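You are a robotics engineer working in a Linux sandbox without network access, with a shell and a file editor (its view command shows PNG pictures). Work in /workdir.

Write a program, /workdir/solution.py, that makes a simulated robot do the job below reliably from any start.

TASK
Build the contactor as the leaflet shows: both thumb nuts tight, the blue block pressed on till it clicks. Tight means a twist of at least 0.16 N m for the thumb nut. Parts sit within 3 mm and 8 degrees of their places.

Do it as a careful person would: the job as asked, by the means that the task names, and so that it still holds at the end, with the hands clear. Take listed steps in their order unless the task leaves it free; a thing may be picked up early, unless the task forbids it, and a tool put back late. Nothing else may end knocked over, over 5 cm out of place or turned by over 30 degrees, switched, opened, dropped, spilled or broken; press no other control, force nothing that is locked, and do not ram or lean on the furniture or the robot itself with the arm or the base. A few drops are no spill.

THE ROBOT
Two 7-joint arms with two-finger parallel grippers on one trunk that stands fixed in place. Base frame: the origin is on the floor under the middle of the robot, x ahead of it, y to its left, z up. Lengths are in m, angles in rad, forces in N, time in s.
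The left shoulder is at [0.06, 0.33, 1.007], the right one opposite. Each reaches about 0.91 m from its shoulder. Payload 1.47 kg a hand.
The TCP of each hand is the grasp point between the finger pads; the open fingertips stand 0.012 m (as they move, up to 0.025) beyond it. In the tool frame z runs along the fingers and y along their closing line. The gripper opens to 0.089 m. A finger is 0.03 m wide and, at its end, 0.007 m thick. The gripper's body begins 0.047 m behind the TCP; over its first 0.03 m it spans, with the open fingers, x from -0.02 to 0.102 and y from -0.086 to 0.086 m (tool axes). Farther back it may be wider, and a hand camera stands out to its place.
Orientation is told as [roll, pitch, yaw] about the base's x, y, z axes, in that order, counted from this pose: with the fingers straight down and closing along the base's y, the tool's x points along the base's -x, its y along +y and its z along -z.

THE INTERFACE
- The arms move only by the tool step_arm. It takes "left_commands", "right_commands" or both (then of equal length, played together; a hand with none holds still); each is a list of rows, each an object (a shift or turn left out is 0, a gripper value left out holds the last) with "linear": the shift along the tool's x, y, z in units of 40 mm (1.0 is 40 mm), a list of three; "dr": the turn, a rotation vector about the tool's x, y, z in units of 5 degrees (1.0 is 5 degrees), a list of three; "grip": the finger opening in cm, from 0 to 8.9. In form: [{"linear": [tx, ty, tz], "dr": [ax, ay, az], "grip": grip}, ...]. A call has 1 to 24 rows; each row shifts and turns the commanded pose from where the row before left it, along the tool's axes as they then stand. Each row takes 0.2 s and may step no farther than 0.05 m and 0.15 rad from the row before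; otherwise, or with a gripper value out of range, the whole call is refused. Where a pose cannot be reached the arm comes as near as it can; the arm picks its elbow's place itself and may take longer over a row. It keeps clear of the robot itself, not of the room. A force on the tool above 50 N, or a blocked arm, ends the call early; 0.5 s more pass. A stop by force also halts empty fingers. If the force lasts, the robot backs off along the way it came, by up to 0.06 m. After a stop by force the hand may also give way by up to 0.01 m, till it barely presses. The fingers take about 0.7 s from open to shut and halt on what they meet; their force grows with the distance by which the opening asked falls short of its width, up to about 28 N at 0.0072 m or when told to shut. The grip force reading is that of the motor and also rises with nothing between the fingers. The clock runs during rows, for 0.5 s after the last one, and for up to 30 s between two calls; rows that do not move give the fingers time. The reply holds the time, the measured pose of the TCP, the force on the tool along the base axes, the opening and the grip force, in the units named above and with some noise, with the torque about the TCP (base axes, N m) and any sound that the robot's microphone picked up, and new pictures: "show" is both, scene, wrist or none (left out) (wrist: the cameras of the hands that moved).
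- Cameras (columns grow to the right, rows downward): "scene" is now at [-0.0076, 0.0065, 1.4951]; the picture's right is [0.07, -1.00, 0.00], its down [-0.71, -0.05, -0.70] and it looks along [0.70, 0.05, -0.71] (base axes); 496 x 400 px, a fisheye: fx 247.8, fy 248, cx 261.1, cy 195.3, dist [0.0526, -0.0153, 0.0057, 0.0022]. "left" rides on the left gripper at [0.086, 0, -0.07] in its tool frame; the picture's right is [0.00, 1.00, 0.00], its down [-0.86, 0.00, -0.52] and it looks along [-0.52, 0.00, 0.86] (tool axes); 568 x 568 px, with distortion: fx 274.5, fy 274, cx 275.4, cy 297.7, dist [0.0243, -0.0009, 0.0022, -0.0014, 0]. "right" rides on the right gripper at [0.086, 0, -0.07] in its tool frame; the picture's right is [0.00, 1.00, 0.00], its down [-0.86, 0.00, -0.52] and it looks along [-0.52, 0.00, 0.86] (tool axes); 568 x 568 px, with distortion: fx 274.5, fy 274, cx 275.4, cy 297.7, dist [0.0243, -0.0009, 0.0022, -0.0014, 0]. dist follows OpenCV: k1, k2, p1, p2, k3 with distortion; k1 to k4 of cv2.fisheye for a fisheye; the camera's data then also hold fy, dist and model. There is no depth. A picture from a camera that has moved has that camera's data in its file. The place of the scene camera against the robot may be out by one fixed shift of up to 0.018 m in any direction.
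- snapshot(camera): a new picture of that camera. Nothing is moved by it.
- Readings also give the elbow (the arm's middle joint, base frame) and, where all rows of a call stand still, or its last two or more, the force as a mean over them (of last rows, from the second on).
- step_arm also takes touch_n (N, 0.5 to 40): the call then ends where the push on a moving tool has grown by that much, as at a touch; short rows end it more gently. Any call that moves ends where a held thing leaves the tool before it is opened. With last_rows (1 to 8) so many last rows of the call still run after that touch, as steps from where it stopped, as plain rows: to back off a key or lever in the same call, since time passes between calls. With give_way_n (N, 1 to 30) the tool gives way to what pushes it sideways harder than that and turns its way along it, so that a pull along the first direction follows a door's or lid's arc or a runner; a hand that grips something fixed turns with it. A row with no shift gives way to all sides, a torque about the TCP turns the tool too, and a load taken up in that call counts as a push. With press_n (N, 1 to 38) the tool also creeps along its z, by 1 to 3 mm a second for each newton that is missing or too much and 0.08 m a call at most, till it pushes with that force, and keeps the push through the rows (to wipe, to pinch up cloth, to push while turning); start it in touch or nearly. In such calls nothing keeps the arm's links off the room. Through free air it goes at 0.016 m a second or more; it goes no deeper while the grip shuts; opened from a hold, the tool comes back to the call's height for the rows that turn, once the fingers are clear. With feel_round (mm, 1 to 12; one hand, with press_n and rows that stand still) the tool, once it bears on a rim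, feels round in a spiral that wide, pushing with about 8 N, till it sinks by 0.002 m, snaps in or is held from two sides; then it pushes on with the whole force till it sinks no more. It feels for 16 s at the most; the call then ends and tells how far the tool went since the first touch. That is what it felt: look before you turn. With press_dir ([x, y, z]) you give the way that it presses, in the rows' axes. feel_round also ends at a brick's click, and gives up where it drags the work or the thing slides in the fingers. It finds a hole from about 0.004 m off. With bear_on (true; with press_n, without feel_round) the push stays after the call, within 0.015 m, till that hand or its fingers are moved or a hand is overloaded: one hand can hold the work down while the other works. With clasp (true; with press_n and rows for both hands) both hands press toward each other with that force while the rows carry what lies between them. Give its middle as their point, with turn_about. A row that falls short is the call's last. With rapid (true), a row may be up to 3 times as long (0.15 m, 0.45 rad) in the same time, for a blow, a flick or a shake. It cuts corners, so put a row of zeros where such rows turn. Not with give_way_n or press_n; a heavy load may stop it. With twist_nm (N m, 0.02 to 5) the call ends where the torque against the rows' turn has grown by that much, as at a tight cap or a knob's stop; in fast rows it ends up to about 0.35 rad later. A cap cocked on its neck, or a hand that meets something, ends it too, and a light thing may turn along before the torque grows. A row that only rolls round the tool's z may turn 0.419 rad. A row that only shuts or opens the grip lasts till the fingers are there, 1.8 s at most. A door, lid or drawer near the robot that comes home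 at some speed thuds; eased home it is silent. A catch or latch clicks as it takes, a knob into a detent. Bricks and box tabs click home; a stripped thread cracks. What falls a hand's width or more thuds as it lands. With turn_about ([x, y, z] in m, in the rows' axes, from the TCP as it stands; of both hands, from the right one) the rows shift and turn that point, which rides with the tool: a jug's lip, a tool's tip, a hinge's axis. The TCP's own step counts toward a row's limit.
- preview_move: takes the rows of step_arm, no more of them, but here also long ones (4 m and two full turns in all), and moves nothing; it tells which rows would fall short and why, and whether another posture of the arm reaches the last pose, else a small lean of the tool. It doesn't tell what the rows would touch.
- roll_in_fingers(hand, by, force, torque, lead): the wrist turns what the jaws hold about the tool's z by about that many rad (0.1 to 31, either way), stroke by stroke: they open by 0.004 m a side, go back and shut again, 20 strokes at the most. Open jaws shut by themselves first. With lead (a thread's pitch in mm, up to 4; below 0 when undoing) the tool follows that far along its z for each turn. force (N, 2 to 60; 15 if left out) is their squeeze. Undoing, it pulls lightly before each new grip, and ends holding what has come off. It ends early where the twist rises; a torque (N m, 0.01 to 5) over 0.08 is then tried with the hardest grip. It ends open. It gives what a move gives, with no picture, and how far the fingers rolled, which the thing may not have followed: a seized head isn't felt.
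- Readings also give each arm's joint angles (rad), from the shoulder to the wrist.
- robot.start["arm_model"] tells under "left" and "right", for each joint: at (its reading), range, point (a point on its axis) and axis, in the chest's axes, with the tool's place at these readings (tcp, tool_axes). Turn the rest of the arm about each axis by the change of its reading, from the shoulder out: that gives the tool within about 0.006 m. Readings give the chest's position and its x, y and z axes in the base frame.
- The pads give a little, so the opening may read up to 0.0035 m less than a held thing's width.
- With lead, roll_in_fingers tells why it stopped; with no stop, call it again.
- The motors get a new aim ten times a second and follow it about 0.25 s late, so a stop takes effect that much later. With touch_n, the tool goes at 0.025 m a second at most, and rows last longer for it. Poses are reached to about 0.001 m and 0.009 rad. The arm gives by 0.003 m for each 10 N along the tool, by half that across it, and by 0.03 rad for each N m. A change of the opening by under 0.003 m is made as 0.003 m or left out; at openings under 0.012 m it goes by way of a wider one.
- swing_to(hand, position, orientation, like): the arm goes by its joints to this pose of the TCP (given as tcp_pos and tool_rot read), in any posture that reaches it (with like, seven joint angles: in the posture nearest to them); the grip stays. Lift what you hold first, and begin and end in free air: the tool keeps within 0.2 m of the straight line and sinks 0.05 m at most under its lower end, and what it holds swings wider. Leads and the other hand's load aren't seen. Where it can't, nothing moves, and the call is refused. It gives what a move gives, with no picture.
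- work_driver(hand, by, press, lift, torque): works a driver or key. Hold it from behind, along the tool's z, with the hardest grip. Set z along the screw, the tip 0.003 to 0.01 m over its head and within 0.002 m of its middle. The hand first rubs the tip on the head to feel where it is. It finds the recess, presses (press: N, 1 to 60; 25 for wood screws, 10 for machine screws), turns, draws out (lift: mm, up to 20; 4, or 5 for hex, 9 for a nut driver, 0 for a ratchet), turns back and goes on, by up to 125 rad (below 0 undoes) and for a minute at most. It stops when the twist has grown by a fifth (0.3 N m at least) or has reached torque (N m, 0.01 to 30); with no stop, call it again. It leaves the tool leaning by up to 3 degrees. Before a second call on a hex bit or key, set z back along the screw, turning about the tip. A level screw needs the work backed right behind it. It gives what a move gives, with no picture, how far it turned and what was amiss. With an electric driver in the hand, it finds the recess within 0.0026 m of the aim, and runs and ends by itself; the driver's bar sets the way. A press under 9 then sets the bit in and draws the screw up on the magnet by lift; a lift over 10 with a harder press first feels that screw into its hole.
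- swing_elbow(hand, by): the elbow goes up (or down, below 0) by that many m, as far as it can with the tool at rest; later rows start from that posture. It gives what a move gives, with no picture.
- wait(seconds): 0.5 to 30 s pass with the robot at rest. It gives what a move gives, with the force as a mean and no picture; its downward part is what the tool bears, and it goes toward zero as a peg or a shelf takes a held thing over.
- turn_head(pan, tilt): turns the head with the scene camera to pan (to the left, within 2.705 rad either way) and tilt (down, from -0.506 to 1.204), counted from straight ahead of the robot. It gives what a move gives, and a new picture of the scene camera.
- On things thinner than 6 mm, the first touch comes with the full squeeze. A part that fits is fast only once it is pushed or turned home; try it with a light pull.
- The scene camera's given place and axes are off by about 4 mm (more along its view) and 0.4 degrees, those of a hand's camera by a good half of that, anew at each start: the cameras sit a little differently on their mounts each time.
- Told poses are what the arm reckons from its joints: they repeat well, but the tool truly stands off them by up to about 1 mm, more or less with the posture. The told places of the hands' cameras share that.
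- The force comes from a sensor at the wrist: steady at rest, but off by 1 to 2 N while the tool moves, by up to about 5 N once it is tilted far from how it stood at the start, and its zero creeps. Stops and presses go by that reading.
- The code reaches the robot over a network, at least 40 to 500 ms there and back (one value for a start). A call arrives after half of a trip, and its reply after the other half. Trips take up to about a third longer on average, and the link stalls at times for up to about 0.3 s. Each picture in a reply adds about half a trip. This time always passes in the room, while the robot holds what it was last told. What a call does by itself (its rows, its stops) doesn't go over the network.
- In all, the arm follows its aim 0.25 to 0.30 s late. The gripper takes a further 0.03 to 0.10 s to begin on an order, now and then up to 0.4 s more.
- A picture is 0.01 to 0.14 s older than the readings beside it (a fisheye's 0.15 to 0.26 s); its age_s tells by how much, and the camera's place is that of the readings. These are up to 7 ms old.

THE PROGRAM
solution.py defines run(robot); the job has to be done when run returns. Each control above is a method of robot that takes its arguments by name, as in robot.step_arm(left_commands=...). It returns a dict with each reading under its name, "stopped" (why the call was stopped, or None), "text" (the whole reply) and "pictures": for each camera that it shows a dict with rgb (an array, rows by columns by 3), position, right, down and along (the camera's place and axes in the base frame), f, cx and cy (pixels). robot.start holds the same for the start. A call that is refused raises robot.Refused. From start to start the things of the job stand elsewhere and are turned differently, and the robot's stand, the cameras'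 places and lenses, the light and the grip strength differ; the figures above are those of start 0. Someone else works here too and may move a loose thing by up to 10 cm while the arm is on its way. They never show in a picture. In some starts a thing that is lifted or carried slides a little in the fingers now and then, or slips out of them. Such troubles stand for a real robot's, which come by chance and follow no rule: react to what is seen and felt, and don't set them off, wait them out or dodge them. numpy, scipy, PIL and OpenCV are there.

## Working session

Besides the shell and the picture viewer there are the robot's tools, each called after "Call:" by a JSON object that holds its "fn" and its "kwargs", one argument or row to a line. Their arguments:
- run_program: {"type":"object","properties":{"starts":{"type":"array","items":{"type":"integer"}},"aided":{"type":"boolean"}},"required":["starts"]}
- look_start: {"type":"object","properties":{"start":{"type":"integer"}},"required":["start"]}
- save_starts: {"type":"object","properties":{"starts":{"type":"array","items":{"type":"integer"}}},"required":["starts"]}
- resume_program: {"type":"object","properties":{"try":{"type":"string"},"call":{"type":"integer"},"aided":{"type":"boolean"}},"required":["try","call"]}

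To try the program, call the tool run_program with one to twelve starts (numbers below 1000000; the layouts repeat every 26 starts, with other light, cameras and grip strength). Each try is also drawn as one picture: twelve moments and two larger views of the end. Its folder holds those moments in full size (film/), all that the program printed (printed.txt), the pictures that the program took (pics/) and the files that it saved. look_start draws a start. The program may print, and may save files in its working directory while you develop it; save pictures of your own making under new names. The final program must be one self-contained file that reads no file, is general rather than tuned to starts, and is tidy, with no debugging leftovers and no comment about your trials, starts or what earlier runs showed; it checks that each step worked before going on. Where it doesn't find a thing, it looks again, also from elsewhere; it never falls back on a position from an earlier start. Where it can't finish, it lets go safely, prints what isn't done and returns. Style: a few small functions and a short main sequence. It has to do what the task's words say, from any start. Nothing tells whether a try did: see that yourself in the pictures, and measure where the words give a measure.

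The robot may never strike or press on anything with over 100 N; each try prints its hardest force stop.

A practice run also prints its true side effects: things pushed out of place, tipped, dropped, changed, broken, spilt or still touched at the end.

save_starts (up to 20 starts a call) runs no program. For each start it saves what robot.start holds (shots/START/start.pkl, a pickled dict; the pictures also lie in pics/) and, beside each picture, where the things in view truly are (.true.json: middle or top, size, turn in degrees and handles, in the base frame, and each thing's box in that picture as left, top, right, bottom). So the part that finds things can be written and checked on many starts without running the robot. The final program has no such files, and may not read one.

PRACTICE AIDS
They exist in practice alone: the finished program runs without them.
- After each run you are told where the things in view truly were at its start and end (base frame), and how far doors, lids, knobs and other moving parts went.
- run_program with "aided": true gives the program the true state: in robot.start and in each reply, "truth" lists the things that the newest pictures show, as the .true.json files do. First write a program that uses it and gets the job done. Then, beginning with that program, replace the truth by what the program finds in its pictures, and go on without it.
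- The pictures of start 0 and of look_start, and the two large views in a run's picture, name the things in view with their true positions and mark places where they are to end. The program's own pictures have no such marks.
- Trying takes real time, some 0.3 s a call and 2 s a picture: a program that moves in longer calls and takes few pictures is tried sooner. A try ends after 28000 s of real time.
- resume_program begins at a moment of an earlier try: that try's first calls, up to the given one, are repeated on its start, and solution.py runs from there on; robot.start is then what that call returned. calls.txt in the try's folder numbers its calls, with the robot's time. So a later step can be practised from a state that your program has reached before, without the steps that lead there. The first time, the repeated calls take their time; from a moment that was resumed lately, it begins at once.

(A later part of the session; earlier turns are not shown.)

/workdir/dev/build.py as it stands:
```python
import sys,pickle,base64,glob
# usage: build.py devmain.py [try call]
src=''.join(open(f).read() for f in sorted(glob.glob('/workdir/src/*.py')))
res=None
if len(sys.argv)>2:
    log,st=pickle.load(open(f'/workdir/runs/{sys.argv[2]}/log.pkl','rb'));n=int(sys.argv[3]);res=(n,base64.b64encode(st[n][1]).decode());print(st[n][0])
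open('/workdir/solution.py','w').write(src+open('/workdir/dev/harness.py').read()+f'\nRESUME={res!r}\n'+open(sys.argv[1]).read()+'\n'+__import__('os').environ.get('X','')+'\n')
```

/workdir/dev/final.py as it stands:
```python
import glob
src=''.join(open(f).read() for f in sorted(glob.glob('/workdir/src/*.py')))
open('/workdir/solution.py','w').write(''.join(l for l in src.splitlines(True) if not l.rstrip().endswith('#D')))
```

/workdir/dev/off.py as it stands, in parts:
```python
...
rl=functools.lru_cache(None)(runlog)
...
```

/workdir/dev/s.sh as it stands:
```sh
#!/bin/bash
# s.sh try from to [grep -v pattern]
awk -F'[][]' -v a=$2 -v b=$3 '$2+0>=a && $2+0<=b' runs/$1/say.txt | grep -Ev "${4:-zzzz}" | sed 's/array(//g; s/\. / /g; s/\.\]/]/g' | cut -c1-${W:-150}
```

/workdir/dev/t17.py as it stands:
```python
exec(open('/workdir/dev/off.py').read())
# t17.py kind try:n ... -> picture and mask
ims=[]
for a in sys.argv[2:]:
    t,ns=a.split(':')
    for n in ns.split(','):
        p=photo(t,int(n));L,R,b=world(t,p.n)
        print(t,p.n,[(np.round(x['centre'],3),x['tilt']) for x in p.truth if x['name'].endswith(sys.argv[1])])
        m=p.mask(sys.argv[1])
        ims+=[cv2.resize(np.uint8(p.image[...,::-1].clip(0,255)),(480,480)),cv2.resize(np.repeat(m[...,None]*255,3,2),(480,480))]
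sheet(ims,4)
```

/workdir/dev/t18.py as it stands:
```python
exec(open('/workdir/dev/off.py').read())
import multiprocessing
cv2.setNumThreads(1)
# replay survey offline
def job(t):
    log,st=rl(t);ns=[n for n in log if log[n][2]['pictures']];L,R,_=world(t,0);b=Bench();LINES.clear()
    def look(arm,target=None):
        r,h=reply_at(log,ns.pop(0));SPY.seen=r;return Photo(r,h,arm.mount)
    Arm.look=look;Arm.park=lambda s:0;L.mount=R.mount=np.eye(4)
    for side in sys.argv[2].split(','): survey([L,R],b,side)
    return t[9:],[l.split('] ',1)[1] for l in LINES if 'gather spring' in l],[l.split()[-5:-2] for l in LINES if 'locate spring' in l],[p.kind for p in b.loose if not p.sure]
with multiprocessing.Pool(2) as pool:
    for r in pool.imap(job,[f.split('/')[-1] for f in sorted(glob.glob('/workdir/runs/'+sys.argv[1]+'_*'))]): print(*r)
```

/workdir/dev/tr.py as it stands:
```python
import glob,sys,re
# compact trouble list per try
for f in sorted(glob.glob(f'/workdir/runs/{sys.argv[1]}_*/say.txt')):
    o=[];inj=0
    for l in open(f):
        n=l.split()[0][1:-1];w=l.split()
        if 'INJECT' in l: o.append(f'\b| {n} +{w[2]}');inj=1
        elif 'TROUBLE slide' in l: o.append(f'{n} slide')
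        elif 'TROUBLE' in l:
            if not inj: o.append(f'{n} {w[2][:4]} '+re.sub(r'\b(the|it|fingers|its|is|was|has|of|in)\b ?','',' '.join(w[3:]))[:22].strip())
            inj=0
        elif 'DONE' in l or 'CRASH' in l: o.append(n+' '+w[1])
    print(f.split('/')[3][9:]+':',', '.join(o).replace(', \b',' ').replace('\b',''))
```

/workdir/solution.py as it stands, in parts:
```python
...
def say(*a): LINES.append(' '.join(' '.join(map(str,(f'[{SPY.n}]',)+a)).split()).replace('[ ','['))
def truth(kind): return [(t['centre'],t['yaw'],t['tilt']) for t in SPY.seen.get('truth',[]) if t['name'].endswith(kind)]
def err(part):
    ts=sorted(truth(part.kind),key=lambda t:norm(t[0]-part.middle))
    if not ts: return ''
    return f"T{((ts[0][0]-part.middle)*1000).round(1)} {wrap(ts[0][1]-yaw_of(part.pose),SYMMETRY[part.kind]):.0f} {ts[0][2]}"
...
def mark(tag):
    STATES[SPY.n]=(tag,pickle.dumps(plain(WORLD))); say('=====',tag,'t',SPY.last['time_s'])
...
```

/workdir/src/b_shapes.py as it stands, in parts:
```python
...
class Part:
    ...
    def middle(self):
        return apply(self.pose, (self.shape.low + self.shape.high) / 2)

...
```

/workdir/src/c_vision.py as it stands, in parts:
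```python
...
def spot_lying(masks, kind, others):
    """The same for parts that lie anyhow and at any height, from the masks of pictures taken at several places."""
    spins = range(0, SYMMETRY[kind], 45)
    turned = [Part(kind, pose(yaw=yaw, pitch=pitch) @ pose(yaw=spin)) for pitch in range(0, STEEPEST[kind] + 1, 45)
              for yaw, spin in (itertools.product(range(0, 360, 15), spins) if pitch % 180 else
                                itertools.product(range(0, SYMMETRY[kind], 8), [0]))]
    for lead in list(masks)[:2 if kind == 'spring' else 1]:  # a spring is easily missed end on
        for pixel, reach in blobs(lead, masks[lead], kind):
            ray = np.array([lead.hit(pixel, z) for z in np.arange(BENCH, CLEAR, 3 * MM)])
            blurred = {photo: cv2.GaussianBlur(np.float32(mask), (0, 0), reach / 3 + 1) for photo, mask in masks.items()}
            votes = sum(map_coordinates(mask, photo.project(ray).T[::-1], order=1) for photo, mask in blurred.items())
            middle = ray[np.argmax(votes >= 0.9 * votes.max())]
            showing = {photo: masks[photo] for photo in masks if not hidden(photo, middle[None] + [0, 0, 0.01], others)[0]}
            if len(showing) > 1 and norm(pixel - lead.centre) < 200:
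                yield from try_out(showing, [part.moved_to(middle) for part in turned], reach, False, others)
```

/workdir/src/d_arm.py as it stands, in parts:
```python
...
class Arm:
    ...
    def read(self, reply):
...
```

View /workdir/pics/a.png

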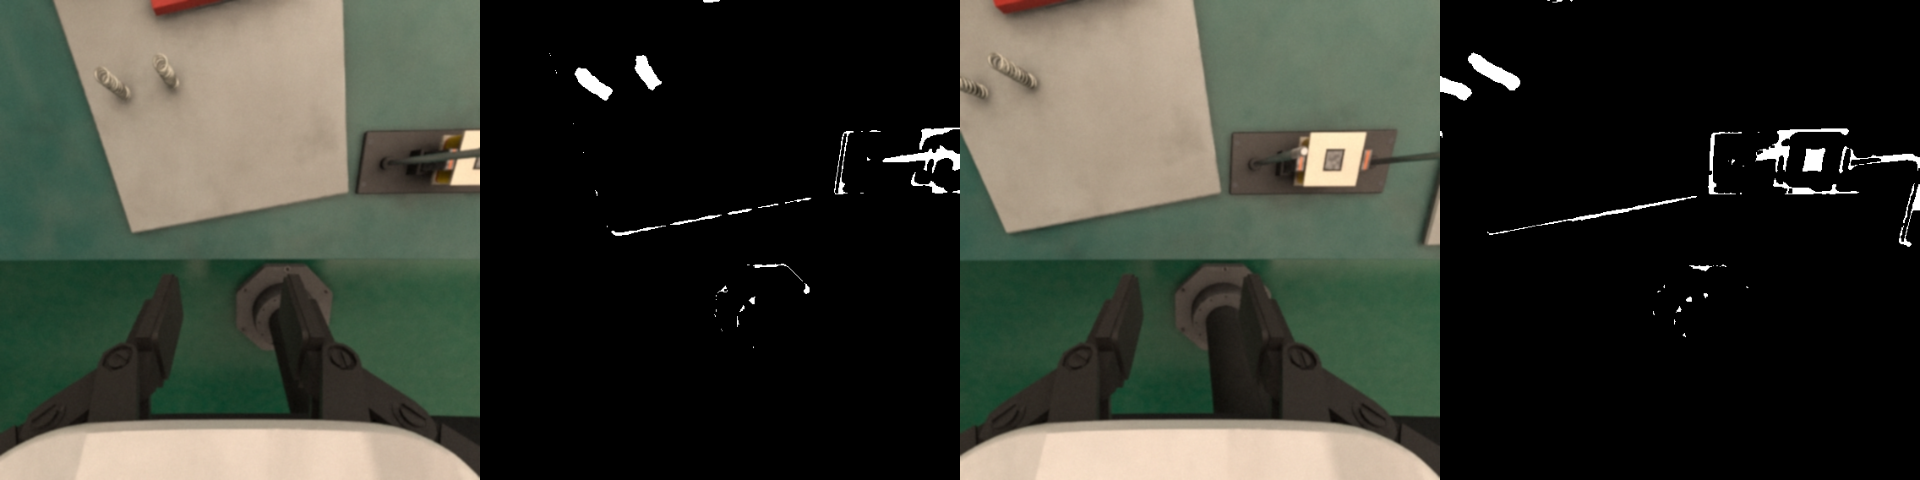

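```bash
cd /workdir && export OMP_NUM_THREADS=1 OPENBLAS_NUM_THREADS=1; cat > /tmp/p.py <<'E'
from dev.sub import sub
sub('c_vision.py','norm(pixel - lead.centre) < 200','norm(middle[:2] - lead.camera[:2, 3]) < 0.19')
E
python - < /tmp/p.py; python dev/t12.py 023_start104:468 023_start106:295 023_start106:289 023_start106:378; time python dev/t15.py spring,terminal,nut,block
```

```text
023_start104 468 spring 0.6 [604.7 247.5 743.9   0.    0.    0. ] T[-0.7 -0.5  4.1] 0 0 1s
023_start106 295 spring 0.62 [690.6 297.1 746.4   0.    0.    0. ] T[-0.6  1.9  1.6] 0 0 1s
023_start106 289 spring 0 None None 0s
023_start106 378 spring 0 None None 1s
spring 1s .63 .63 .66 .68 .68 .69 .72 .75 .76 .77 .78 .78 .80 .80
terminal 4s .00!47:164(eNone None/0) .53 .69 .74 .74 .76 .76 .77 .78 .79 .79 .80 .80!46:217(e2 180/173) .81 .81 .83 .84!100:165(e3 180/173) .85 .85!105:174(e2 180/173) .86!32:159(e2 180/173) .87!46:175(e1 180/173) .88!31:170(e2 180/173)
nut 3s .00 .00 .06 .12 .33 .39 .62 .65 .68 .73 .74 .75 .79 .80
block 6s .00 .64 .77 .78 .80 .92 .97
real	1m34.220s
user	3m2.565s
sys	0m0.479s
```

```bash
cd /workdir && export OMP_NUM_THREADS=1 OPENBLAS_NUM_THREADS=1; grep -n "0.19" src/c_vision.py; grep -h "\[164\]" runs/022_start47/say.txt | cut -c1-200; python dev/final.py && python -c "import solution" && wc -l solution.py && grep -c "say(\|mark(" solution.py; python -m pyflakes solution.py 2>&1 | head
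```

```text
229:            if len(showing) > 1 and norm(middle[:2] - lead.camera[:2, 3]) < 0.19:
[164] ===== data t 359.4
[164] DATA terminal 1 0.06 [0.8 -0.19] | ([0.747, -0.19, 0.763], 109.0, 0)
1201 solution.py
0
python3.13: No module named pyflakes
```

```bash
cd /workdir && export OMP_NUM_THREADS=1 OPENBLAS_NUM_THREADS=1; python dev/t17.py terminal 022_start47:160,162
```

```text
022_start47 160 [(array([ 0.75, -0.19,  0.76]), 0), (array([ 0.67, -0.2 ,  0.75]), 0), (array([ 0.59, -0.26,  0.75]), 0), (array([ 0.67, -0.25,  0.75]), 0), (array([ 0.59, -0.31,  0.75]), 0), (array([ 0.68, -0.3 ,  0.75]), 0)]
022_start47 162 [(array([ 0.75, -0.19,  0.76]), 0), (array([ 0.67, -0.2 ,  0.75]), 0), (array([ 0.59, -0.26,  0.75]), 0), (array([ 0.67, -0.25,  0.75]), 0), (array([ 0.59, -0.31,  0.75]), 0), (array([ 0.68, -0.3 ,  0.75]), 0)]
```

View /workdir/pics/a.png

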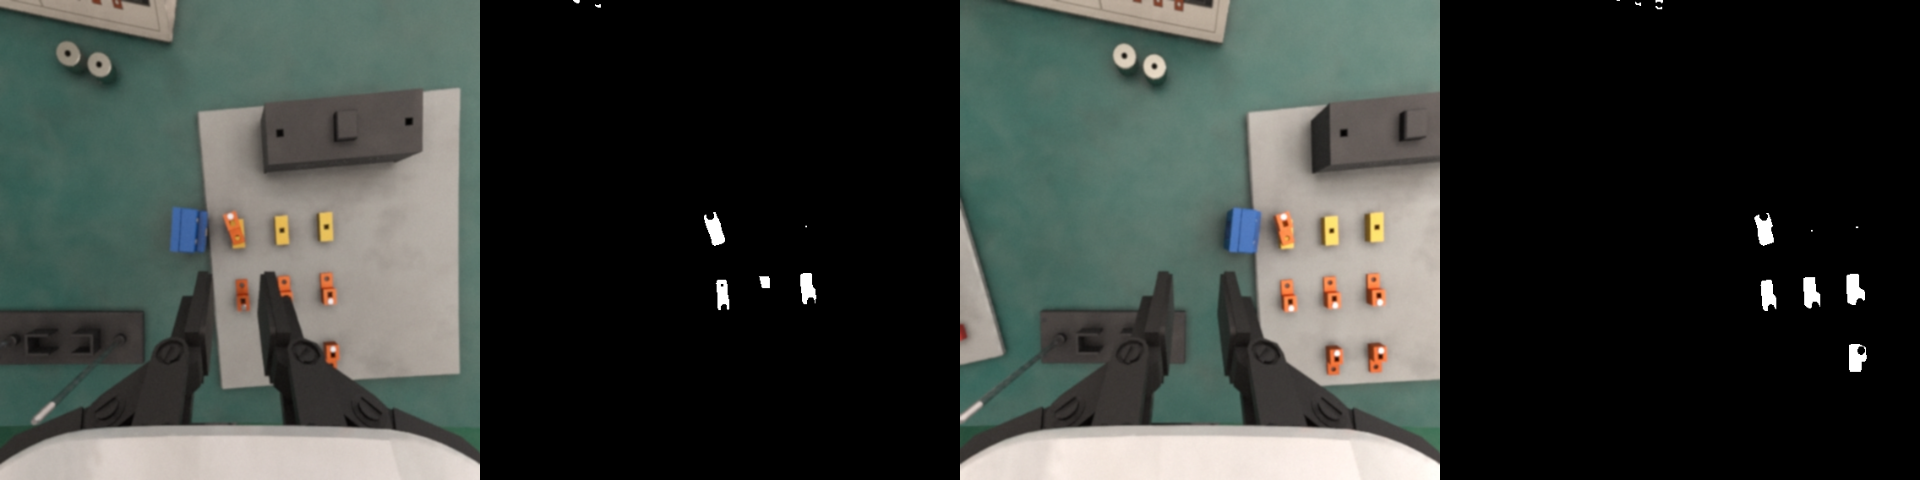

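```bash
cd /workdir && python dev/build.py dev/m6.py && python -c "import solution"
```

```text
(no output)
```

Call:
{"fn": "run_program", "kwargs": {
  "starts": [200,201,202,203,204,205,206,207,3,27],
  "aided": true
}}

```text
start 200: the program ran to its end; ended at 2367 s after 1142 calls; force stops 0; side effects: none; picture: runs/024_start200/film.png
truly, at the start (base frame, m): contactor base middle [0.79, 0.004, 0.804], turned -66.0 degrees; buffer pad middle [0.623, 0.216, 0.752], turned -75.0 degrees; magnet core middle [0.695, 0.235, 0.766], turned -75.0 degrees; contactor coil middle [0.604, 0.346, 0.76], turned -75.0 degrees; return spring middle [0.68, 0.392, 0.77], turned -75.0 degrees; return spring middle [0.693, 0.343, 0.77], turned -75.0 degrees; armature carrier middle [0.769, 0.291, 0.774], turned -75.0 degrees; contactor housing middle [0.836, 0.37, 0.788], turned -75.0 degrees; copper terminal middle [0.562, -0.215, 0.754], turned 92.0 degrees; copper terminal middle [0.646, -0.213, 0.754], turned -88.0 degrees; contact bridge middle [0.718, -0.211, 0.752], turned -88.0 degrees; copper terminal middle [0.563, -0.265, 0.754], turned 92.0 degrees; copper terminal middle [0.648, -0.263, 0.754], turned -88.0 degrees; contact bridge middle [0.719, -0.261, 0.752], turned -88.0 degrees; copper terminal middle [0.564, -0.315, 0.754], turned 92.0 degrees; copper terminal middle [0.649, -0.313, 0.754], turned -88.0 degrees
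truly, at the end (base frame, m): contactor base middle [0.617, 0.007, 0.804], turned -90.0 degrees; armature carrier middle [0.617, 0.007, 0.82], turned -90.0 degrees; contactor housing middle [0.617, 0.006, 0.786], turned -90.0 degrees; copper terminal middle [0.593, 0.04, 0.824], turned 91.0 degrees; copper terminal middle [0.642, 0.04, 0.824], turned -89.0 degrees; copper terminal middle [0.593, 0.006, 0.824], turned 91.0 degrees; arc cover middle [0.617, 0.007, 0.839], turned -90.0 degrees; thumb nut middle [0.617, 0.069, 0.861], turned -105.0 degrees; thumb nut middle [0.617, -0.055, 0.861], turned -85.0 degrees; auxiliary block middle [0.617, 0.007, 0.87], turned -90.0 degrees; kitting board middle [0.696, -0.321, 0.744], turned -88.0 degrees; kitting board middle [0.727, 0.311, 0.751], turned -75.0 degrees
[1142] DONE

start 201: the program ran to its end; ended at 1819 s after 756 calls; force stops 0; side effects: none; picture: runs/024_start201/film.png
truly, at the start (base frame, m): contactor base middle [0.751, -0.003, 0.804], turned -90.0 degrees; buffer pad middle [0.608, 0.18, 0.752], turned -76.0 degrees; magnet core middle [0.681, 0.198, 0.766], turned -76.0 degrees; contactor coil middle [0.591, 0.31, 0.76], turned -76.0 degrees; return spring middle [0.68, 0.306, 0.77], turned -76.0 degrees; armature carrier middle [0.755, 0.252, 0.774], turned -76.0 degrees; contactor housing middle [0.823, 0.33, 0.788], turned -76.0 degrees; copper terminal middle [0.562, -0.177, 0.754], turned 97.0 degrees; copper terminal middle [0.646, -0.167, 0.754], turned -83.0 degrees; contact bridge middle [0.717, -0.158, 0.752], turned -83.0 degrees; copper terminal middle [0.568, -0.227, 0.754], turned 97.0 degrees; copper terminal middle [0.652, -0.217, 0.754],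 turned -83.0 degrees; contact bridge middle [0.723, -0.208, 0.752], turned -83.0 degrees; copper terminal middle [0.574, -0.276, 0.754], turned 97.0 degrees; copper terminal middle [0.658, -0.266, 0.754], turned -83.0 degrees; contact bridge middle [0.729, -0.258, 0.752], turned -83.0 degrees
truly, at the end (base frame, m): contactor base middle [0.616, 0.008, 0.804], turned -90.0 degrees; armature carrier middle [0.617, 0.007, 0.82], turned -90.0 degrees; contactor housing middle [0.617, 0.008, 0.786], turned -90.0 degrees; copper terminal middle [0.593, 0.041, 0.824], turned 90.0 degrees; copper terminal middle [0.643, 0.041, 0.824], turned -91.0 degrees; contact bridge middle [0.616, 0.042, 0.838], turned -90.0 degrees; copper terminal middle [0.593, 0.008, 0.824], turned 90.0 degrees; arc cover middle [0.617, 0.008, 0.839], turned -90.0 degrees; auxiliary block middle [0.617, 0.008, 0.87], turned -90.0 degrees; kitting board middle [0.705, -0.271, 0.744], turned -83.0 degrees; kitting board middle [0.714, 0.273, 0.751], turned -76.0 degrees
[756] DONE

start 202: the program ran to its end; ended at 1704 s after 773 calls; force stops 0; side effects: none; picture: runs/024_start202/film.png
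truly, at the start (base frame, m): contactor base middle [0.794, 0.02, 0.804], turned -97.0 degrees; buffer pad middle [0.593, 0.241, 0.752], turned -99.0 degrees; magnet core middle [0.667, 0.229, 0.766], turned -99.0 degrees; contactor coil middle [0.628, 0.367, 0.76], turned -99.0 degrees; return spring middle [0.716, 0.379, 0.77], turned -99.0 degrees; return spring middle [0.708, 0.329, 0.77], turned -99.0 degrees; armature carrier middle [0.756, 0.251, 0.774], turned -99.0 degrees; contactor housing middle [0.85, 0.297, 0.788], turned -99.0 degrees; copper terminal middle [0.585, -0.16, 0.754], turned 92.0 degrees; copper terminal middle [0.67, -0.156, 0.754], turned -88.0 degrees; contact bridge middle [0.742, -0.154, 0.752], turned -88.0 degrees; copper terminal middle [0.587, -0.21, 0.754], turned 92.0 degrees; copper terminal middle [0.672, -0.206, 0.754], turned -88.0 degrees; contact bridge middle [0.744, -0.204, 0.752], turned -88.0 degrees; copper terminal middle [0.589, -0.26, 0.754], turned 92.0 degrees; copper terminal middle [0.674, -0.256, 0.754], turned -88.0 degrees
truly, at the end (base frame, m): contactor base middle [0.616, 0.009, 0.804], turned -90.0 degrees; armature carrier middle [0.616, 0.009, 0.82], turned -90.0 degrees; contactor housing middle [0.616, 0.01, 0.786], turned -90.0 degrees; copper terminal middle [0.592, 0.044, 0.824], turned 90.0 degrees; copper terminal middle [0.641, 0.044, 0.824], turned -90.0 degrees; copper terminal middle [0.592, 0.01, 0.824], turned 90.0 degrees; arc cover middle [0.616, 0.01, 0.839], turned -90.0 degrees; thumb nut middle [0.616, 0.071, 0.861], turned -102.0 degrees; thumb nut middle [0.616, -0.053, 0.861], turned -98.0 degrees; auxiliary block middle [0.616, 0.01, 0.87], turned -90.0 degrees; kitting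 board middle [0.727, 0.286, 0.751], turned -99.0 degrees; kitting board middle [0.721, -0.264, 0.744], turned -88.0 degrees
[773] DONE

start 203: the program ran to its end; ended at 2076 s after 1025 calls; force stops 0; side effects: none; picture: runs/024_start203/film.png
truly, at the start (base frame, m): contactor base middle [0.746, 0.015, 0.804], turned -113.0 degrees; buffer pad middle [0.619, 0.211, 0.752], turned -78.0 degrees; magnet core middle [0.693, 0.227, 0.766], turned -78.0 degrees; contactor coil middle [0.606, 0.342, 0.76], turned -78.0 degrees; armature carrier middle [0.768, 0.28, 0.774], turned -78.0 degrees; contactor housing middle [0.838, 0.356, 0.788], turned -78.0 degrees; copper terminal middle [0.586, -0.207, 0.754], turned 95.0 degrees; copper terminal middle [0.67, -0.2, 0.754], turned -85.0 degrees; contact bridge middle [0.742, -0.194, 0.752], turned -85.0 degrees; copper terminal middle [0.59, -0.257, 0.754], turned 95.0 degrees; copper terminal middle [0.674, -0.25, 0.754], turned -85.0 degrees; contact bridge middle [0.746, -0.244, 0.752], turned -85.0 degrees; copper terminal middle [0.594, -0.307, 0.754], turned 95.0 degrees; copper terminal middle [0.679, -0.3, 0.754], turned -85.0 degrees; contact bridge middle [0.75, -0.294, 0.752], turned -85.0 degrees; arc cover middle [0.846, -0.296, 0.769], turned -85.0 degrees
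truly, at the end (base frame, m): contactor base middle [0.616, 0.009, 0.804], turned -90.0 degrees; armature carrier middle [0.617, 0.008, 0.82], turned -90.0 degrees; contactor housing middle [0.617, 0.009, 0.786], turned -90.0 degrees; copper terminal middle [0.592, 0.043, 0.824], turned 90.0 degrees; copper terminal middle [0.642, 0.043, 0.824], turned -90.0 degrees; arc cover middle [0.617, 0.009, 0.839], turned -90.0 degrees; thumb nut middle [0.616, 0.071, 0.861], turned -91.0 degrees; auxiliary block middle [0.617, 0.009, 0.87], turned -90.0 degrees; kitting board middle [0.726, -0.306, 0.744], turned -85.0 degrees; kitting board middle [0.728, 0.301, 0.751], turned -78.0 degrees
[1025] DONE

start 204: the program ran to its end; ended at 1743 s after 771 calls; force stops 0; side effects: none; picture: runs/024_start204/film.png
truly, at the start (base frame, m): contactor base middle [0.714, -0.028, 0.804], turned -89.0 degrees; buffer pad middle [0.601, 0.21, 0.752], turned -85.0 degrees; magnet core middle [0.676, 0.217, 0.766], turned -85.0 degrees; contactor coil middle [0.604, 0.341, 0.76], turned -85.0 degrees; return spring middle [0.686, 0.374, 0.77], turned -85.0 degrees; return spring middle [0.691, 0.324, 0.77], turned -85.0 degrees; armature carrier middle [0.757, 0.26, 0.774], turned -85.0 degrees; contactor housing middle [0.836, 0.328, 0.788], turned -85.0 degrees; copper terminal middle [0.59, -0.199, 0.754], turned 85.0 degrees; copper terminal middle [0.674, -0.207, 0.754], turned -95.0 degrees; contact bridge middle [0.746, -0.214, 0.752], turned -95.0 degrees; copper terminal middle [0.585, -0.249, 0.754], turned 85.0 degrees; copper terminal middle [0.67, -0.257, 0.754], turned -95.0 degrees; contact bridge middle [0.741, -0.263, 0.752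], turned -95.0 degrees; copper terminal middle [0.581, -0.298, 0.754], turned 85.0 degrees; copper terminal middle [0.665, -0.306, 0.754], turned -95.0 degrees
truly, at the end (base frame, m): contactor base middle [0.613, 0.01, 0.804], turned -89.0 degrees; armature carrier middle [0.613, 0.01, 0.82], turned -89.0 degrees; contactor housing middle [0.613, 0.01, 0.786], turned -89.0 degrees; copper terminal middle [0.588, 0.044, 0.824], turned 91.0 degrees; arc cover middle [0.613, 0.01, 0.839], turned -89.0 degrees; auxiliary block middle [0.613, 0.01, 0.87], turned -89.0 degrees; kitting board middle [0.71, -0.321, 0.744], turned -95.0 degrees; kitting board middle [0.719, 0.287, 0.751], turned -85.0 degrees
[771] DONE

start 205: the program ran to its end; ended at 2335 s after 1007 calls; force stops 0; side effects: none; picture: runs/024_start205/film.png
truly, at the start (base frame, m): contactor base middle [0.786, 0.0, 0.804], turned -81.0 degrees; buffer pad middle [0.582, 0.183, 0.752], turned -92.0 degrees; magnet core middle [0.657, 0.18, 0.766], turned -92.0 degrees; contactor coil middle [0.601, 0.312, 0.76], turned -92.0 degrees; return spring middle [0.685, 0.284, 0.77], turned -92.0 degrees; armature carrier middle [0.743, 0.212, 0.774], turned -92.0 degrees; contactor housing middle [0.83, 0.269, 0.788], turned -92.0 degrees; copper terminal middle [0.592, -0.153, 0.754], turned 82.0 degrees; copper terminal middle [0.676, -0.164, 0.754], turned -98.0 degrees; contact bridge middle [0.747, -0.174, 0.752], turned -98.0 degrees; copper terminal middle [0.585, -0.202, 0.754], turned 82.0 degrees; copper terminal middle [0.669, -0.214, 0.754], turned -98.0 degrees; contact bridge middle [0.74, -0.224, 0.752], turned -98.0 degrees; copper terminal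 middle [0.579, -0.252, 0.754], turned 82.0 degrees; copper terminal middle [0.662, -0.263, 0.754], turned -98.0 degrees; contact bridge middle [0.733, -0.273, 0.752], turned -98.0 degrees
truly, at the end (base frame, m): contactor base middle [0.614, 0.01, 0.804], turned -90.0 degrees; armature carrier middle [0.615, 0.01, 0.82], turned -90.0 degrees; contactor housing middle [0.615, 0.01, 0.786], turned -90.0 degrees; copper terminal middle [0.591, 0.044, 0.824], turned 89.0 degrees; copper terminal middle [0.64, 0.043, 0.824], turned -90.0 degrees; copper terminal middle [0.59, 0.01, 0.824], turned 90.0 degrees; copper terminal middle [0.591, -0.024, 0.824], turned 90.0 degrees; arc cover middle [0.614, 0.01, 0.839], turned 90.0 degrees; auxiliary block middle [0.614, 0.01, 0.87], turned -90.0 degrees; kitting board middle [0.707, -0.28, 0.744], turned -98.0 degrees; kitting board middle [0.709, 0.244, 0.751], turned -92.0 degrees
[1007] DONE

start 206: the program ran to its end; ended at 1703 s after 815 calls; force stops 0; side effects: none; picture: runs/024_start206/film.png
truly, at the start (base frame, m): contactor base middle [0.76, -0.01, 0.804], turned -71.0 degrees; buffer pad middle [0.594, 0.195, 0.752], turned -88.0 degrees; magnet core middle [0.669, 0.198, 0.766], turned -88.0 degrees; contactor coil middle [0.604, 0.326, 0.76], turned -88.0 degrees; return spring middle [0.688, 0.354, 0.77], turned -88.0 degrees; armature carrier middle [0.753, 0.237, 0.774], turned -88.0 degrees; contactor housing middle [0.835, 0.3, 0.788], turned -88.0 degrees; copper terminal middle [0.594, -0.176, 0.754], turned 81.0 degrees; copper terminal middle [0.678, -0.19, 0.754], turned -99.0 degrees; contact bridge middle [0.749, -0.202, 0.752], turned -99.0 degrees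; copper terminal middle [0.586, -0.226, 0.754], turned 81.0 degrees; copper terminal middle [0.67, -0.239, 0.754], turned -99.0 degrees; contact bridge middle [0.74, -0.251, 0.752], turned -99.0 degrees; copper terminal middle [0.578, -0.275, 0.754], turned 81.0 degrees; copper terminal middle [0.662, -0.289, 0.754], turned -99.0 degrees; contact bridge middle [0.732, -0.3, 0.752], turned -99.0 degrees
truly, at the end (base frame, m): contactor base middle [0.616, 0.008, 0.804], turned -90.0 degrees; armature carrier middle [0.616, 0.007, 0.82], turned -90.0 degrees; contactor housing middle [0.616, 0.008, 0.786], turned -90.0 degrees; copper terminal middle [0.592, 0.042, 0.824], turned 89.0 degrees; copper terminal middle [0.641, 0.042, 0.824], turned -90.0 degrees; copper terminal middle [0.592, 0.008, 0.824], turned 90.0 degrees; arc cover middle [0.616, 0.008, 0.839], turned -90.0 degrees; auxiliary block middle [0.616, 0.008, 0.87], turned -90.0 degrees; kitting board middle [0.706, -0.306, 0.744], turned -99.0 degrees; kitting board middle [0.717, 0.265, 0.751], turned -88.0 degrees
[815] DONE

start 207: the program ran to its end; ended at 2247 s after 966 calls; force stops 0; side effects: none; picture: runs/024_start207/film.png
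truly, at the start (base frame, m): contactor base middle [0.79, -0.001, 0.804], turned -102.0 degrees; buffer pad middle [0.578, 0.193, 0.752], turned -88.0 degrees; magnet core middle [0.653, 0.195, 0.766], turned -88.0 degrees; contactor coil middle [0.589, 0.323, 0.76], turned -88.0 degrees; return spring middle [0.674, 0.301, 0.77], turned -88.0 degrees; armature carrier middle [0.737, 0.232, 0.774], turned -88.0 degrees; contactor housing middle [0.82, 0.295, 0.788], turned -88.0 degrees; copper terminal middle [0.592, -0.157, 0.754], turned 87.0 degrees; copper terminal middle [0.676, -0.162, 0.754], turned -93.0 degrees; contact bridge middle [0.748, -0.166, 0.752], turned -93.0 degrees; copper terminal middle [0.589, -0.207, 0.754], turned 87.0 degrees; copper terminal middle [0.673, -0.212, 0.754], turned -93.0 degrees; contact bridge middle [0.745, -0.216, 0.752], turned -93.0 degrees; copper terminal middle [0.586, -0.257, 0.754], turned 87.0 degrees; copper terminal middle [0.671, -0.262, 0.754], turned -93.0 degrees; contact bridge middle [0.742, -0.266, 0.752], turned -93.0 degrees
truly, at the end (base frame, m): contactor base middle [0.616, 0.01, 0.804], turned -90.0 degrees; armature carrier middle [0.617, 0.01, 0.82], turned -90.0 degrees; contactor housing middle [0.616, 0.01, 0.786], turned -90.0 degrees; copper terminal middle [0.592, 0.045, 0.824], turned 90.0 degrees; copper terminal middle [0.641, 0.045, 0.824], turned -90.0 degrees; copper terminal middle [0.592, 0.01, 0.824], turned 90.0 degrees; arc cover middle [0.617, 0.01, 0.839], turned 90.0 degrees; thumb nut middle [0.616, 0.072, 0.861], turned -112.0 degrees; auxiliary block middle [0.617, 0.01, 0.87], turned -90.0 degrees; kitting board middle [0.701, 0.261, 0.751], turned -88.0 degrees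; kitting board middle [0.717, -0.275, 0.744], turned -93.0 degrees
[966] DONE

start 3: the program ran to its end; ended at 1994 s after 903 calls; force stops 0; side effects: none; picture: runs/024_start3/film.png
truly, at the start (base frame, m): contactor base middle [0.761, 0.0, 0.804], turned -92.0 degrees; buffer pad middle [0.584, 0.196, 0.752], turned -90.0 degrees; magnet core middle [0.659, 0.196, 0.766], turned -90.0 degrees; contactor coil middle [0.599, 0.326, 0.76], turned -90.0 degrees; return spring middle [0.684, 0.351, 0.77], turned -90.0 degrees; return spring middle [0.684, 0.301, 0.77], turned -90.0 degrees; armature carrier middle [0.744, 0.231, 0.774], turned -90.0 degrees; contactor housing middle [0.829, 0.292, 0.788], turned -90.0 degrees; copper terminal middle [0.574, -0.16, 0.754], turned 90.0 degrees; copper terminal middle [0.658, -0.16, 0.754], turned -90.0 degrees; contact bridge middle [0.73, -0.16, 0.752], turned -90.0 degrees; copper terminal middle [0.574, -0.21, 0.754], turned 90.0 degrees; copper terminal middle [0.658, -0.21, 0.754], turned -90.0 degrees; contact bridge middle [0.73, -0.21, 0.752], turned -90.0 degrees; copper terminal middle [0.574, -0.26, 0.754], turned 90.0 degrees; copper terminal middle [0.658, -0.26, 0.754], turned -90.0 degrees
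truly, at the end (base frame, m): contactor base middle [0.617, 0.008, 0.804], turned -90.0 degrees; armature carrier middle [0.617, 0.008, 0.82], turned -89.0 degrees; contactor housing middle [0.617, 0.008, 0.786], turned -89.0 degrees; copper terminal middle [0.592, 0.041, 0.824], turned 91.0 degrees; copper terminal middle [0.642, -0.025, 0.824], turned -89.0 degrees; copper terminal middle [0.593, 0.008, 0.824], turned 91.0 degrees; copper terminal middle [0.642, 0.042, 0.824], turned -89.0 degrees; arc cover middle [0.617, 0.007, 0.839], turned -90.0 degrees; thumb nut middle [0.616, 0.07, 0.861], turned -100.0 degrees; auxiliary block middle [0.617, 0.007, 0.87], turned -90.0 degrees; kitting board middle [0.705, -0.27, 0.744], turned -90.0 degrees; kitting board middle [0.709, 0.261, 0.751], turned -90.0 degrees
[903] DONE

start 27: the program ran to its end; ended at 1932 s after 914 calls; force stops 0; side effects: none; picture: runs/024_start27/film.png
truly, at the start (base frame, m): contactor base middle [0.731, 0.033, 0.804], turned -54.0 degrees; buffer pad middle [0.578, 0.271, 0.752], turned -101.0 degrees; magnet core middle [0.652, 0.256, 0.766], turned -101.0 degrees; contactor coil middle [0.618, 0.395, 0.76], turned -101.0 degrees; armature carrier middle [0.742, 0.274, 0.774], turned -101.0 degrees; contactor housing middle [0.837, 0.316, 0.788], turned -101.0 degrees; copper terminal middle [0.576, -0.248, 0.754], turned 103.0 degrees; copper terminal middle [0.659, -0.229, 0.754], turned -77.0 degrees; contact bridge middle [0.729, -0.213, 0.752], turned -77.0 degrees; copper terminal middle [0.587, -0.297, 0.754], turned 103.0 degrees; copper terminal middle [0.67, -0.278, 0.754], turned -77.0 degrees; contact bridge middle [0.74, -0.262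, 0.752], turned -77.0 degrees; copper terminal middle [0.598, -0.345, 0.754], turned 103.0 degrees; copper terminal middle [0.681, -0.327, 0.754], turned -77.0 degrees; contact bridge middle [0.751, -0.311, 0.752], turned -77.0 degrees; arc cover middle [0.846, -0.3, 0.769], turned -77.0 degrees
truly, at the end (base frame, m): contactor base middle [0.61, 0.008, 0.804], turned -87.0 degrees; armature carrier middle [0.61, 0.008, 0.82], turned -87.0 degrees; contactor housing middle [0.611, 0.008, 0.786], turned -88.0 degrees; copper terminal middle [0.585, 0.041, 0.824], turned 92.0 degrees; arc cover middle [0.61, 0.008, 0.839], turned -87.0 degrees; auxiliary block middle [0.61, 0.008, 0.87], turned -87.0 degrees; kitting board middle [0.714, 0.31, 0.751], turned -101.0 degrees; kitting board middle [0.729, -0.326, 0.744], turned -77.0 degrees
[914] DONE
```

```bash
cd /workdir; cp -r src dev/src_v4; python dev/tr.py 024; grep -h "roll\|press" runs/024_start20[01]/say.txt | cut -c1-170; ls runs/024_start200 runs/024_start200/film
```

```text
200: 148 coil slipped out, 179 coil no longer where, 299 carr slipped out, 555 hous does not go down onto, 803 term slipped out, 1042 nut slipped out, 1075 slide, 1125 slide, 1142 DONE
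201: 570 cove contactor no longer wh, 756 DONE
202: 773 DONE
203: 88 pad slipped out, 121 pad arm does not reach the, 683 brid slipped out, 1004 slide, 1025 DONE
204: 771 DONE
205: 226 slide, 275 hous contactor no longer wh, 498 term slipped out, 1007 DONE
206: 230 spri slipped out, 410 term no longer where, 815 DONE
207: 79 () does not stand where p, 289 hous slipped out, 314 hous no longer where, 700 cove turned, 896 slide, 966 DONE
27: 161 coil slipped out, 253 spri slipped out, 412 hous slipped out, 914 DONE
3: 66 () slipped out, 312 slide, 427 term slipped out, 903 DONE
[1013] roll [616. 70. 884.7 -179.8 -0.6 -129.3] 17.977 None None
[1018] roll [615.9 70. 884.7 -179.5 -0.9 -129.7] 17.977 None None
[1023] roll [616.1 69.7 886.7 -179.9 0.3 -120.9] 1.466 the twist at the wrist rose to the torque asked for None
[1094] roll [616.6 -54.9 883.8 -179.7 -0.3 -140.4] 18.151 None None
[1099] roll [616.2 -55.2 883.4 -179.6 -0.1 -140.3] 18.151 None None
[1104] roll [616.2 -54.9 886.3 -180. 0. -101.3] 1.414 the twist at the wrist rose to the torque asked for None
[1139] press 15 [-1.2, -1.7, 15.0] [0.76 0.78 1.44] None
[1140] press 24 [-4.5, -2.7, 22.2] [1.16 2.48 0.14] snap
[667] roll [616.9 70.5 884.4 179.8 -0.5 -130.1] 17.977 None None
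[672] roll [616.1 69.9 882.3 179.6 -0.6 -130.7] 17.977 None None
[677] roll [616.3 70.4 885.5 -179.9 0.2 -130.8] 1.658 the twist at the wrist rose to the torque asked for None
[708] roll [615.6 -54.5 883.8 179.1 0.2 -140.6] 18.151 None None
[713] roll [615.7 -54.8 884.6 179. -0.2 -140.8] 18.151 None None
[718] roll [615.5 -54.7 885.5 -180. 0.1 -103.5] 1.414 the twist at the wrist rose to the torque asked for None
[753] press 15 [-4.0, -2.3, 14.6] [0.69 0.85 1.55] None
[754] press 24 [-5.3, -3.1, 23.3] [1.99 1.75 0.05] snap
runs/024_start200:
calls.txt
film
film.png
log.pkl
pics
printed.txt
say.txt
solution.py

runs/024_start200/film:
00_0s.png
01_55s.png
02_107s.png
03_220s.png
04_343s.png
05_534s.png
06_791s.png
07_978s.png
08_1221s.png
09_1581s.png
10_1950s.png
11_2367s.png
```

View /workdir/runs/024_start200/film.png

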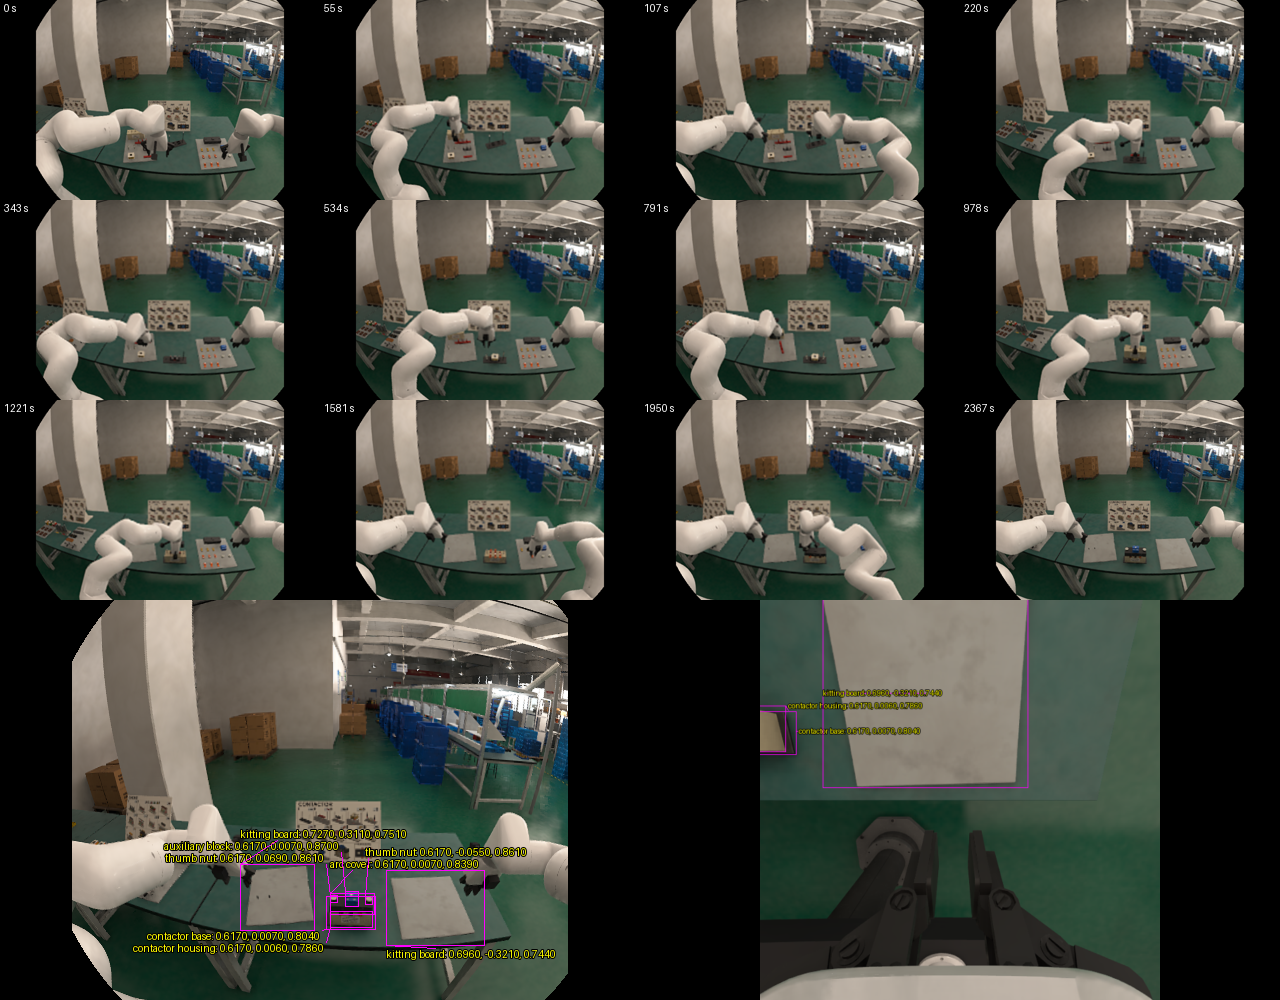

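```bash
cd /workdir; export OMP_NUM_THREADS=1 OPENBLAS_NUM_THREADS=1; python - <<'E'
exec(open('/workdir/dev/off.py').read())
log,st=rl('024_start200')
print(log[1023][2]['text'][:900])
E
bash dev/s.sh 024_start201 560 585; echo; bash dev/s.sh 024_start205 262 290; echo;  bash dev/s.sh 024_start207 56 90; echo; bash dev/s.sh 024_start207 685 705
```

```text
time_s: 2038.9
left_tcp_pos: [0.5202, 0.3594, 1.0099]
left_tool_rot: [-0.002, 0.26, 3.138]
left_wrist_force: [-0.8, -0.1, 0.2]
left_mean force: [-0.77, -0.08, 0.17]
left_moment: [0.01, -0.1, 0.0]
left_finger_gap: 0.0656
left_grasp_force: 0.1
left_joint angles: [-0.133, -0.241, 0.058, 2.248, 0.042, 0.874, -0.101]
left_elbow: [0.0421, 0.325, 1.304]
right_tcp_pos: [0.6161, 0.0697, 0.8867]
right_tool_rot: [-0.002, -0.005, 1.031]
right_wrist_force: [0.8, -0.6, 1.6]
right_mean force: [1.04, -0.54, 1.51]
right_moment: [0.09, 0.16, 0.01]
right_finger_gap: 0.0355
right_grasp_force: 0.2
right_joint angles: [0.773, 0.883, -0.284, 0.993, 0.227, 1.288, 2.637]
right_elbow: [0.255, -0.1601, 1.1539]
chest position: [0.0, 0.0003, 1.007]
chest axes: [[1.0, 0.0, 0.0], [0.0, 1.0, 0.0], [0.0, 0.0, 1.0]]
head pan, tilt: [0.087, 0.419]
fingers rolled: 1.466
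strokes: 3
stopped: the twist at the wrist rose to th
[560] locate cover [770.7 -229 748.4 0 0 -52.9] by [-0.2 0 0.4 0 ] [0.75 0.86] [0.83 0.8 0.8 0.8 0.8 ] T[0.3 1 -0.3] -0 0
[563] gripped 0.0581 0.058 [-53.09 8.14 -0.11]
[565] carry 26 30 0.0
[568] slid [0.3 0.3 0.1 -0.1 0.1 0.2] [0.9 0.71 0.25 0.27 0.15 0.05 0.05] 0.0581 T[1 0.8 0.3] 0 0
[568] locate housing [615.2 7.7 746.7 0 0 -89.8] by [0 0 0 0] [0] [0.03 0 0 0 0 ] T[1.8 1.3 -0.2] -0 0
[570] slid [0.1 0.4 -0.1 -0.1 0 0.2] [0.89 0.65 0.33 0.33 0.19 0.19 0.03] 0.0581 T[1.2 0.9 0.6] 0 0
[570] locate housing [615.2 7.7 746.7 0 0 -89.8] by [0 0 0 0] [0 0] [0.03 0 0 0 0 ] T[1.8 1.3 -0.2] -0 0
[570] TROUBLE cover the contactor is no longer where it was
[570] ===== trouble t 1180.1
[571] carry 18 35 0.0
[584] locate housing [616 8.3 746.7 0 0 -90.2] by [-0.5 0.8 0 -0.4] [0.91 0.98 1 ] [1] T[1 0.7 -0.2] 0 0

[262] locate housing [770.7 250.2 748 0 0 -122.3] by [-0.6 0.5 0 -0.4] [0.88] [0.91] T[-0.7 -0.2 0.5] 0 0
[265] locate housing [770.6 250.1 748.5 0 0 -122.3] by [0.1 0 0.5 0 ] [0.85 0.91] [0.91] T[-0.6 -0.1 -0 ] 0 0
[268] gripped 0.058 0.058 [57.9 12.09 0.11]
[270] carry 26 30 0.0
[273] slid [0.5 0.3 -0.1 0 0 -0.1] [1 0.57 0.41 0.33 0.17 0.13 0.12] 0.058 T[-0.2 -0.1 -0.2] 0 0
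[273] locate base [613.5 9.4 740.7 0 0 -90 ] by [0 0 0 0] [0] [0.03 0 0 0 0 ] T[-0.5 -0.4 -0.2] -0 0
[275] slid [0.2 0.1 -0.2 0.1 -0.1 -0.1] [0.99 0.54 0.38 0.38 0.19 0.19 0.11] 0.058 T[-0.3 0.1 -0.5] 0 0
[275] locate base [613.5 9.4 740.7 0 0 -89.9] by [0 0 0 0] [0 0] [0.03 0 0 0 0 ] T[-0.5 -0.4 -0.2] -0 0
[275] TROUBLE housing the contactor is no longer where it was
[275] ===== trouble t 628.5
[276] carry 18 33 0.0
[289] locate base [613.8 9.6 740.7 0 0 -90.1] by [-0.2 0.2 0 -0.1] [0.8 0.66 0.74] [0.77 0.73 0.74 0.73 0.36] T[-0.8 -0.6 -0.2] 0 0

[60] search base [0.79 -0 ] 0.79 [790 -0.5 740.1 0 0 77.7] T[0 -0.5 0.4] 0 0
[63] locate base [790.3 -0.6 740.1 0 0 -102.1] by [0 0.3 0 0.2] [0.87] [0.9 0.87 0.84 0.87 0.56] T[-0.3 -0.4 0.4] 0 0
[66] locate base [790.2 -1.1 741.5 0 0 -102.2] by [0.5 0 1.4 -0.1] [0.86 0.86] [0.89 0.86 0.86 0.87 0.85] T[-0.2 0.1 -1 ] 0 0
[69] gripped 0.0061 0.006 [-12.12 19.71 -0.11]
[71] carry 10 20 -0.024
[79] locate base [614.9 7.9 740.2 0 0 -89.6] by [0.1 -0.1 0.2 0.4] [0.32 0.33] [0.36 0.23 0.25 0.22 0.2 ] T[13.1 -1.9 0.3] -12 0
[79] TROUBLE () it does not stand where it was put
[79] ===== trouble t 191.6
[87] search base [0.61 0.01] 0.78 [628 6.4 740.2 0 0 78.2] T[0 -0.4 0.3] -0 0

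[686] peck 13 [-0.3 1.4 17.8 0.6 -0.4 0.3]
[689] peck 14 [-1 -0.7 17.6 0.2 0 0.3]
[692] peck 15 [1 -0.4 4.8 -0.3 0.3 -0.4]
[695] peck 1 [1.1 -0.5 5.9 -0.3 0.1 0.3]
[698] peck 2 [0.9 -0.1 3.7 -0.1 0.4 -0.4]
[700] slid [0 -0.4 -0.1 -0.1 0.4 0.1] [0.38 0.24 0.15 0.06 0.05 0.03 0.08] 0.0581 T[-0.6 1.6 0.4] -0 1
[700] TROUBLE cover it has turned in the fingers
[700] ===== trouble t 1502.9
[701] carry 19 35 0.0
```

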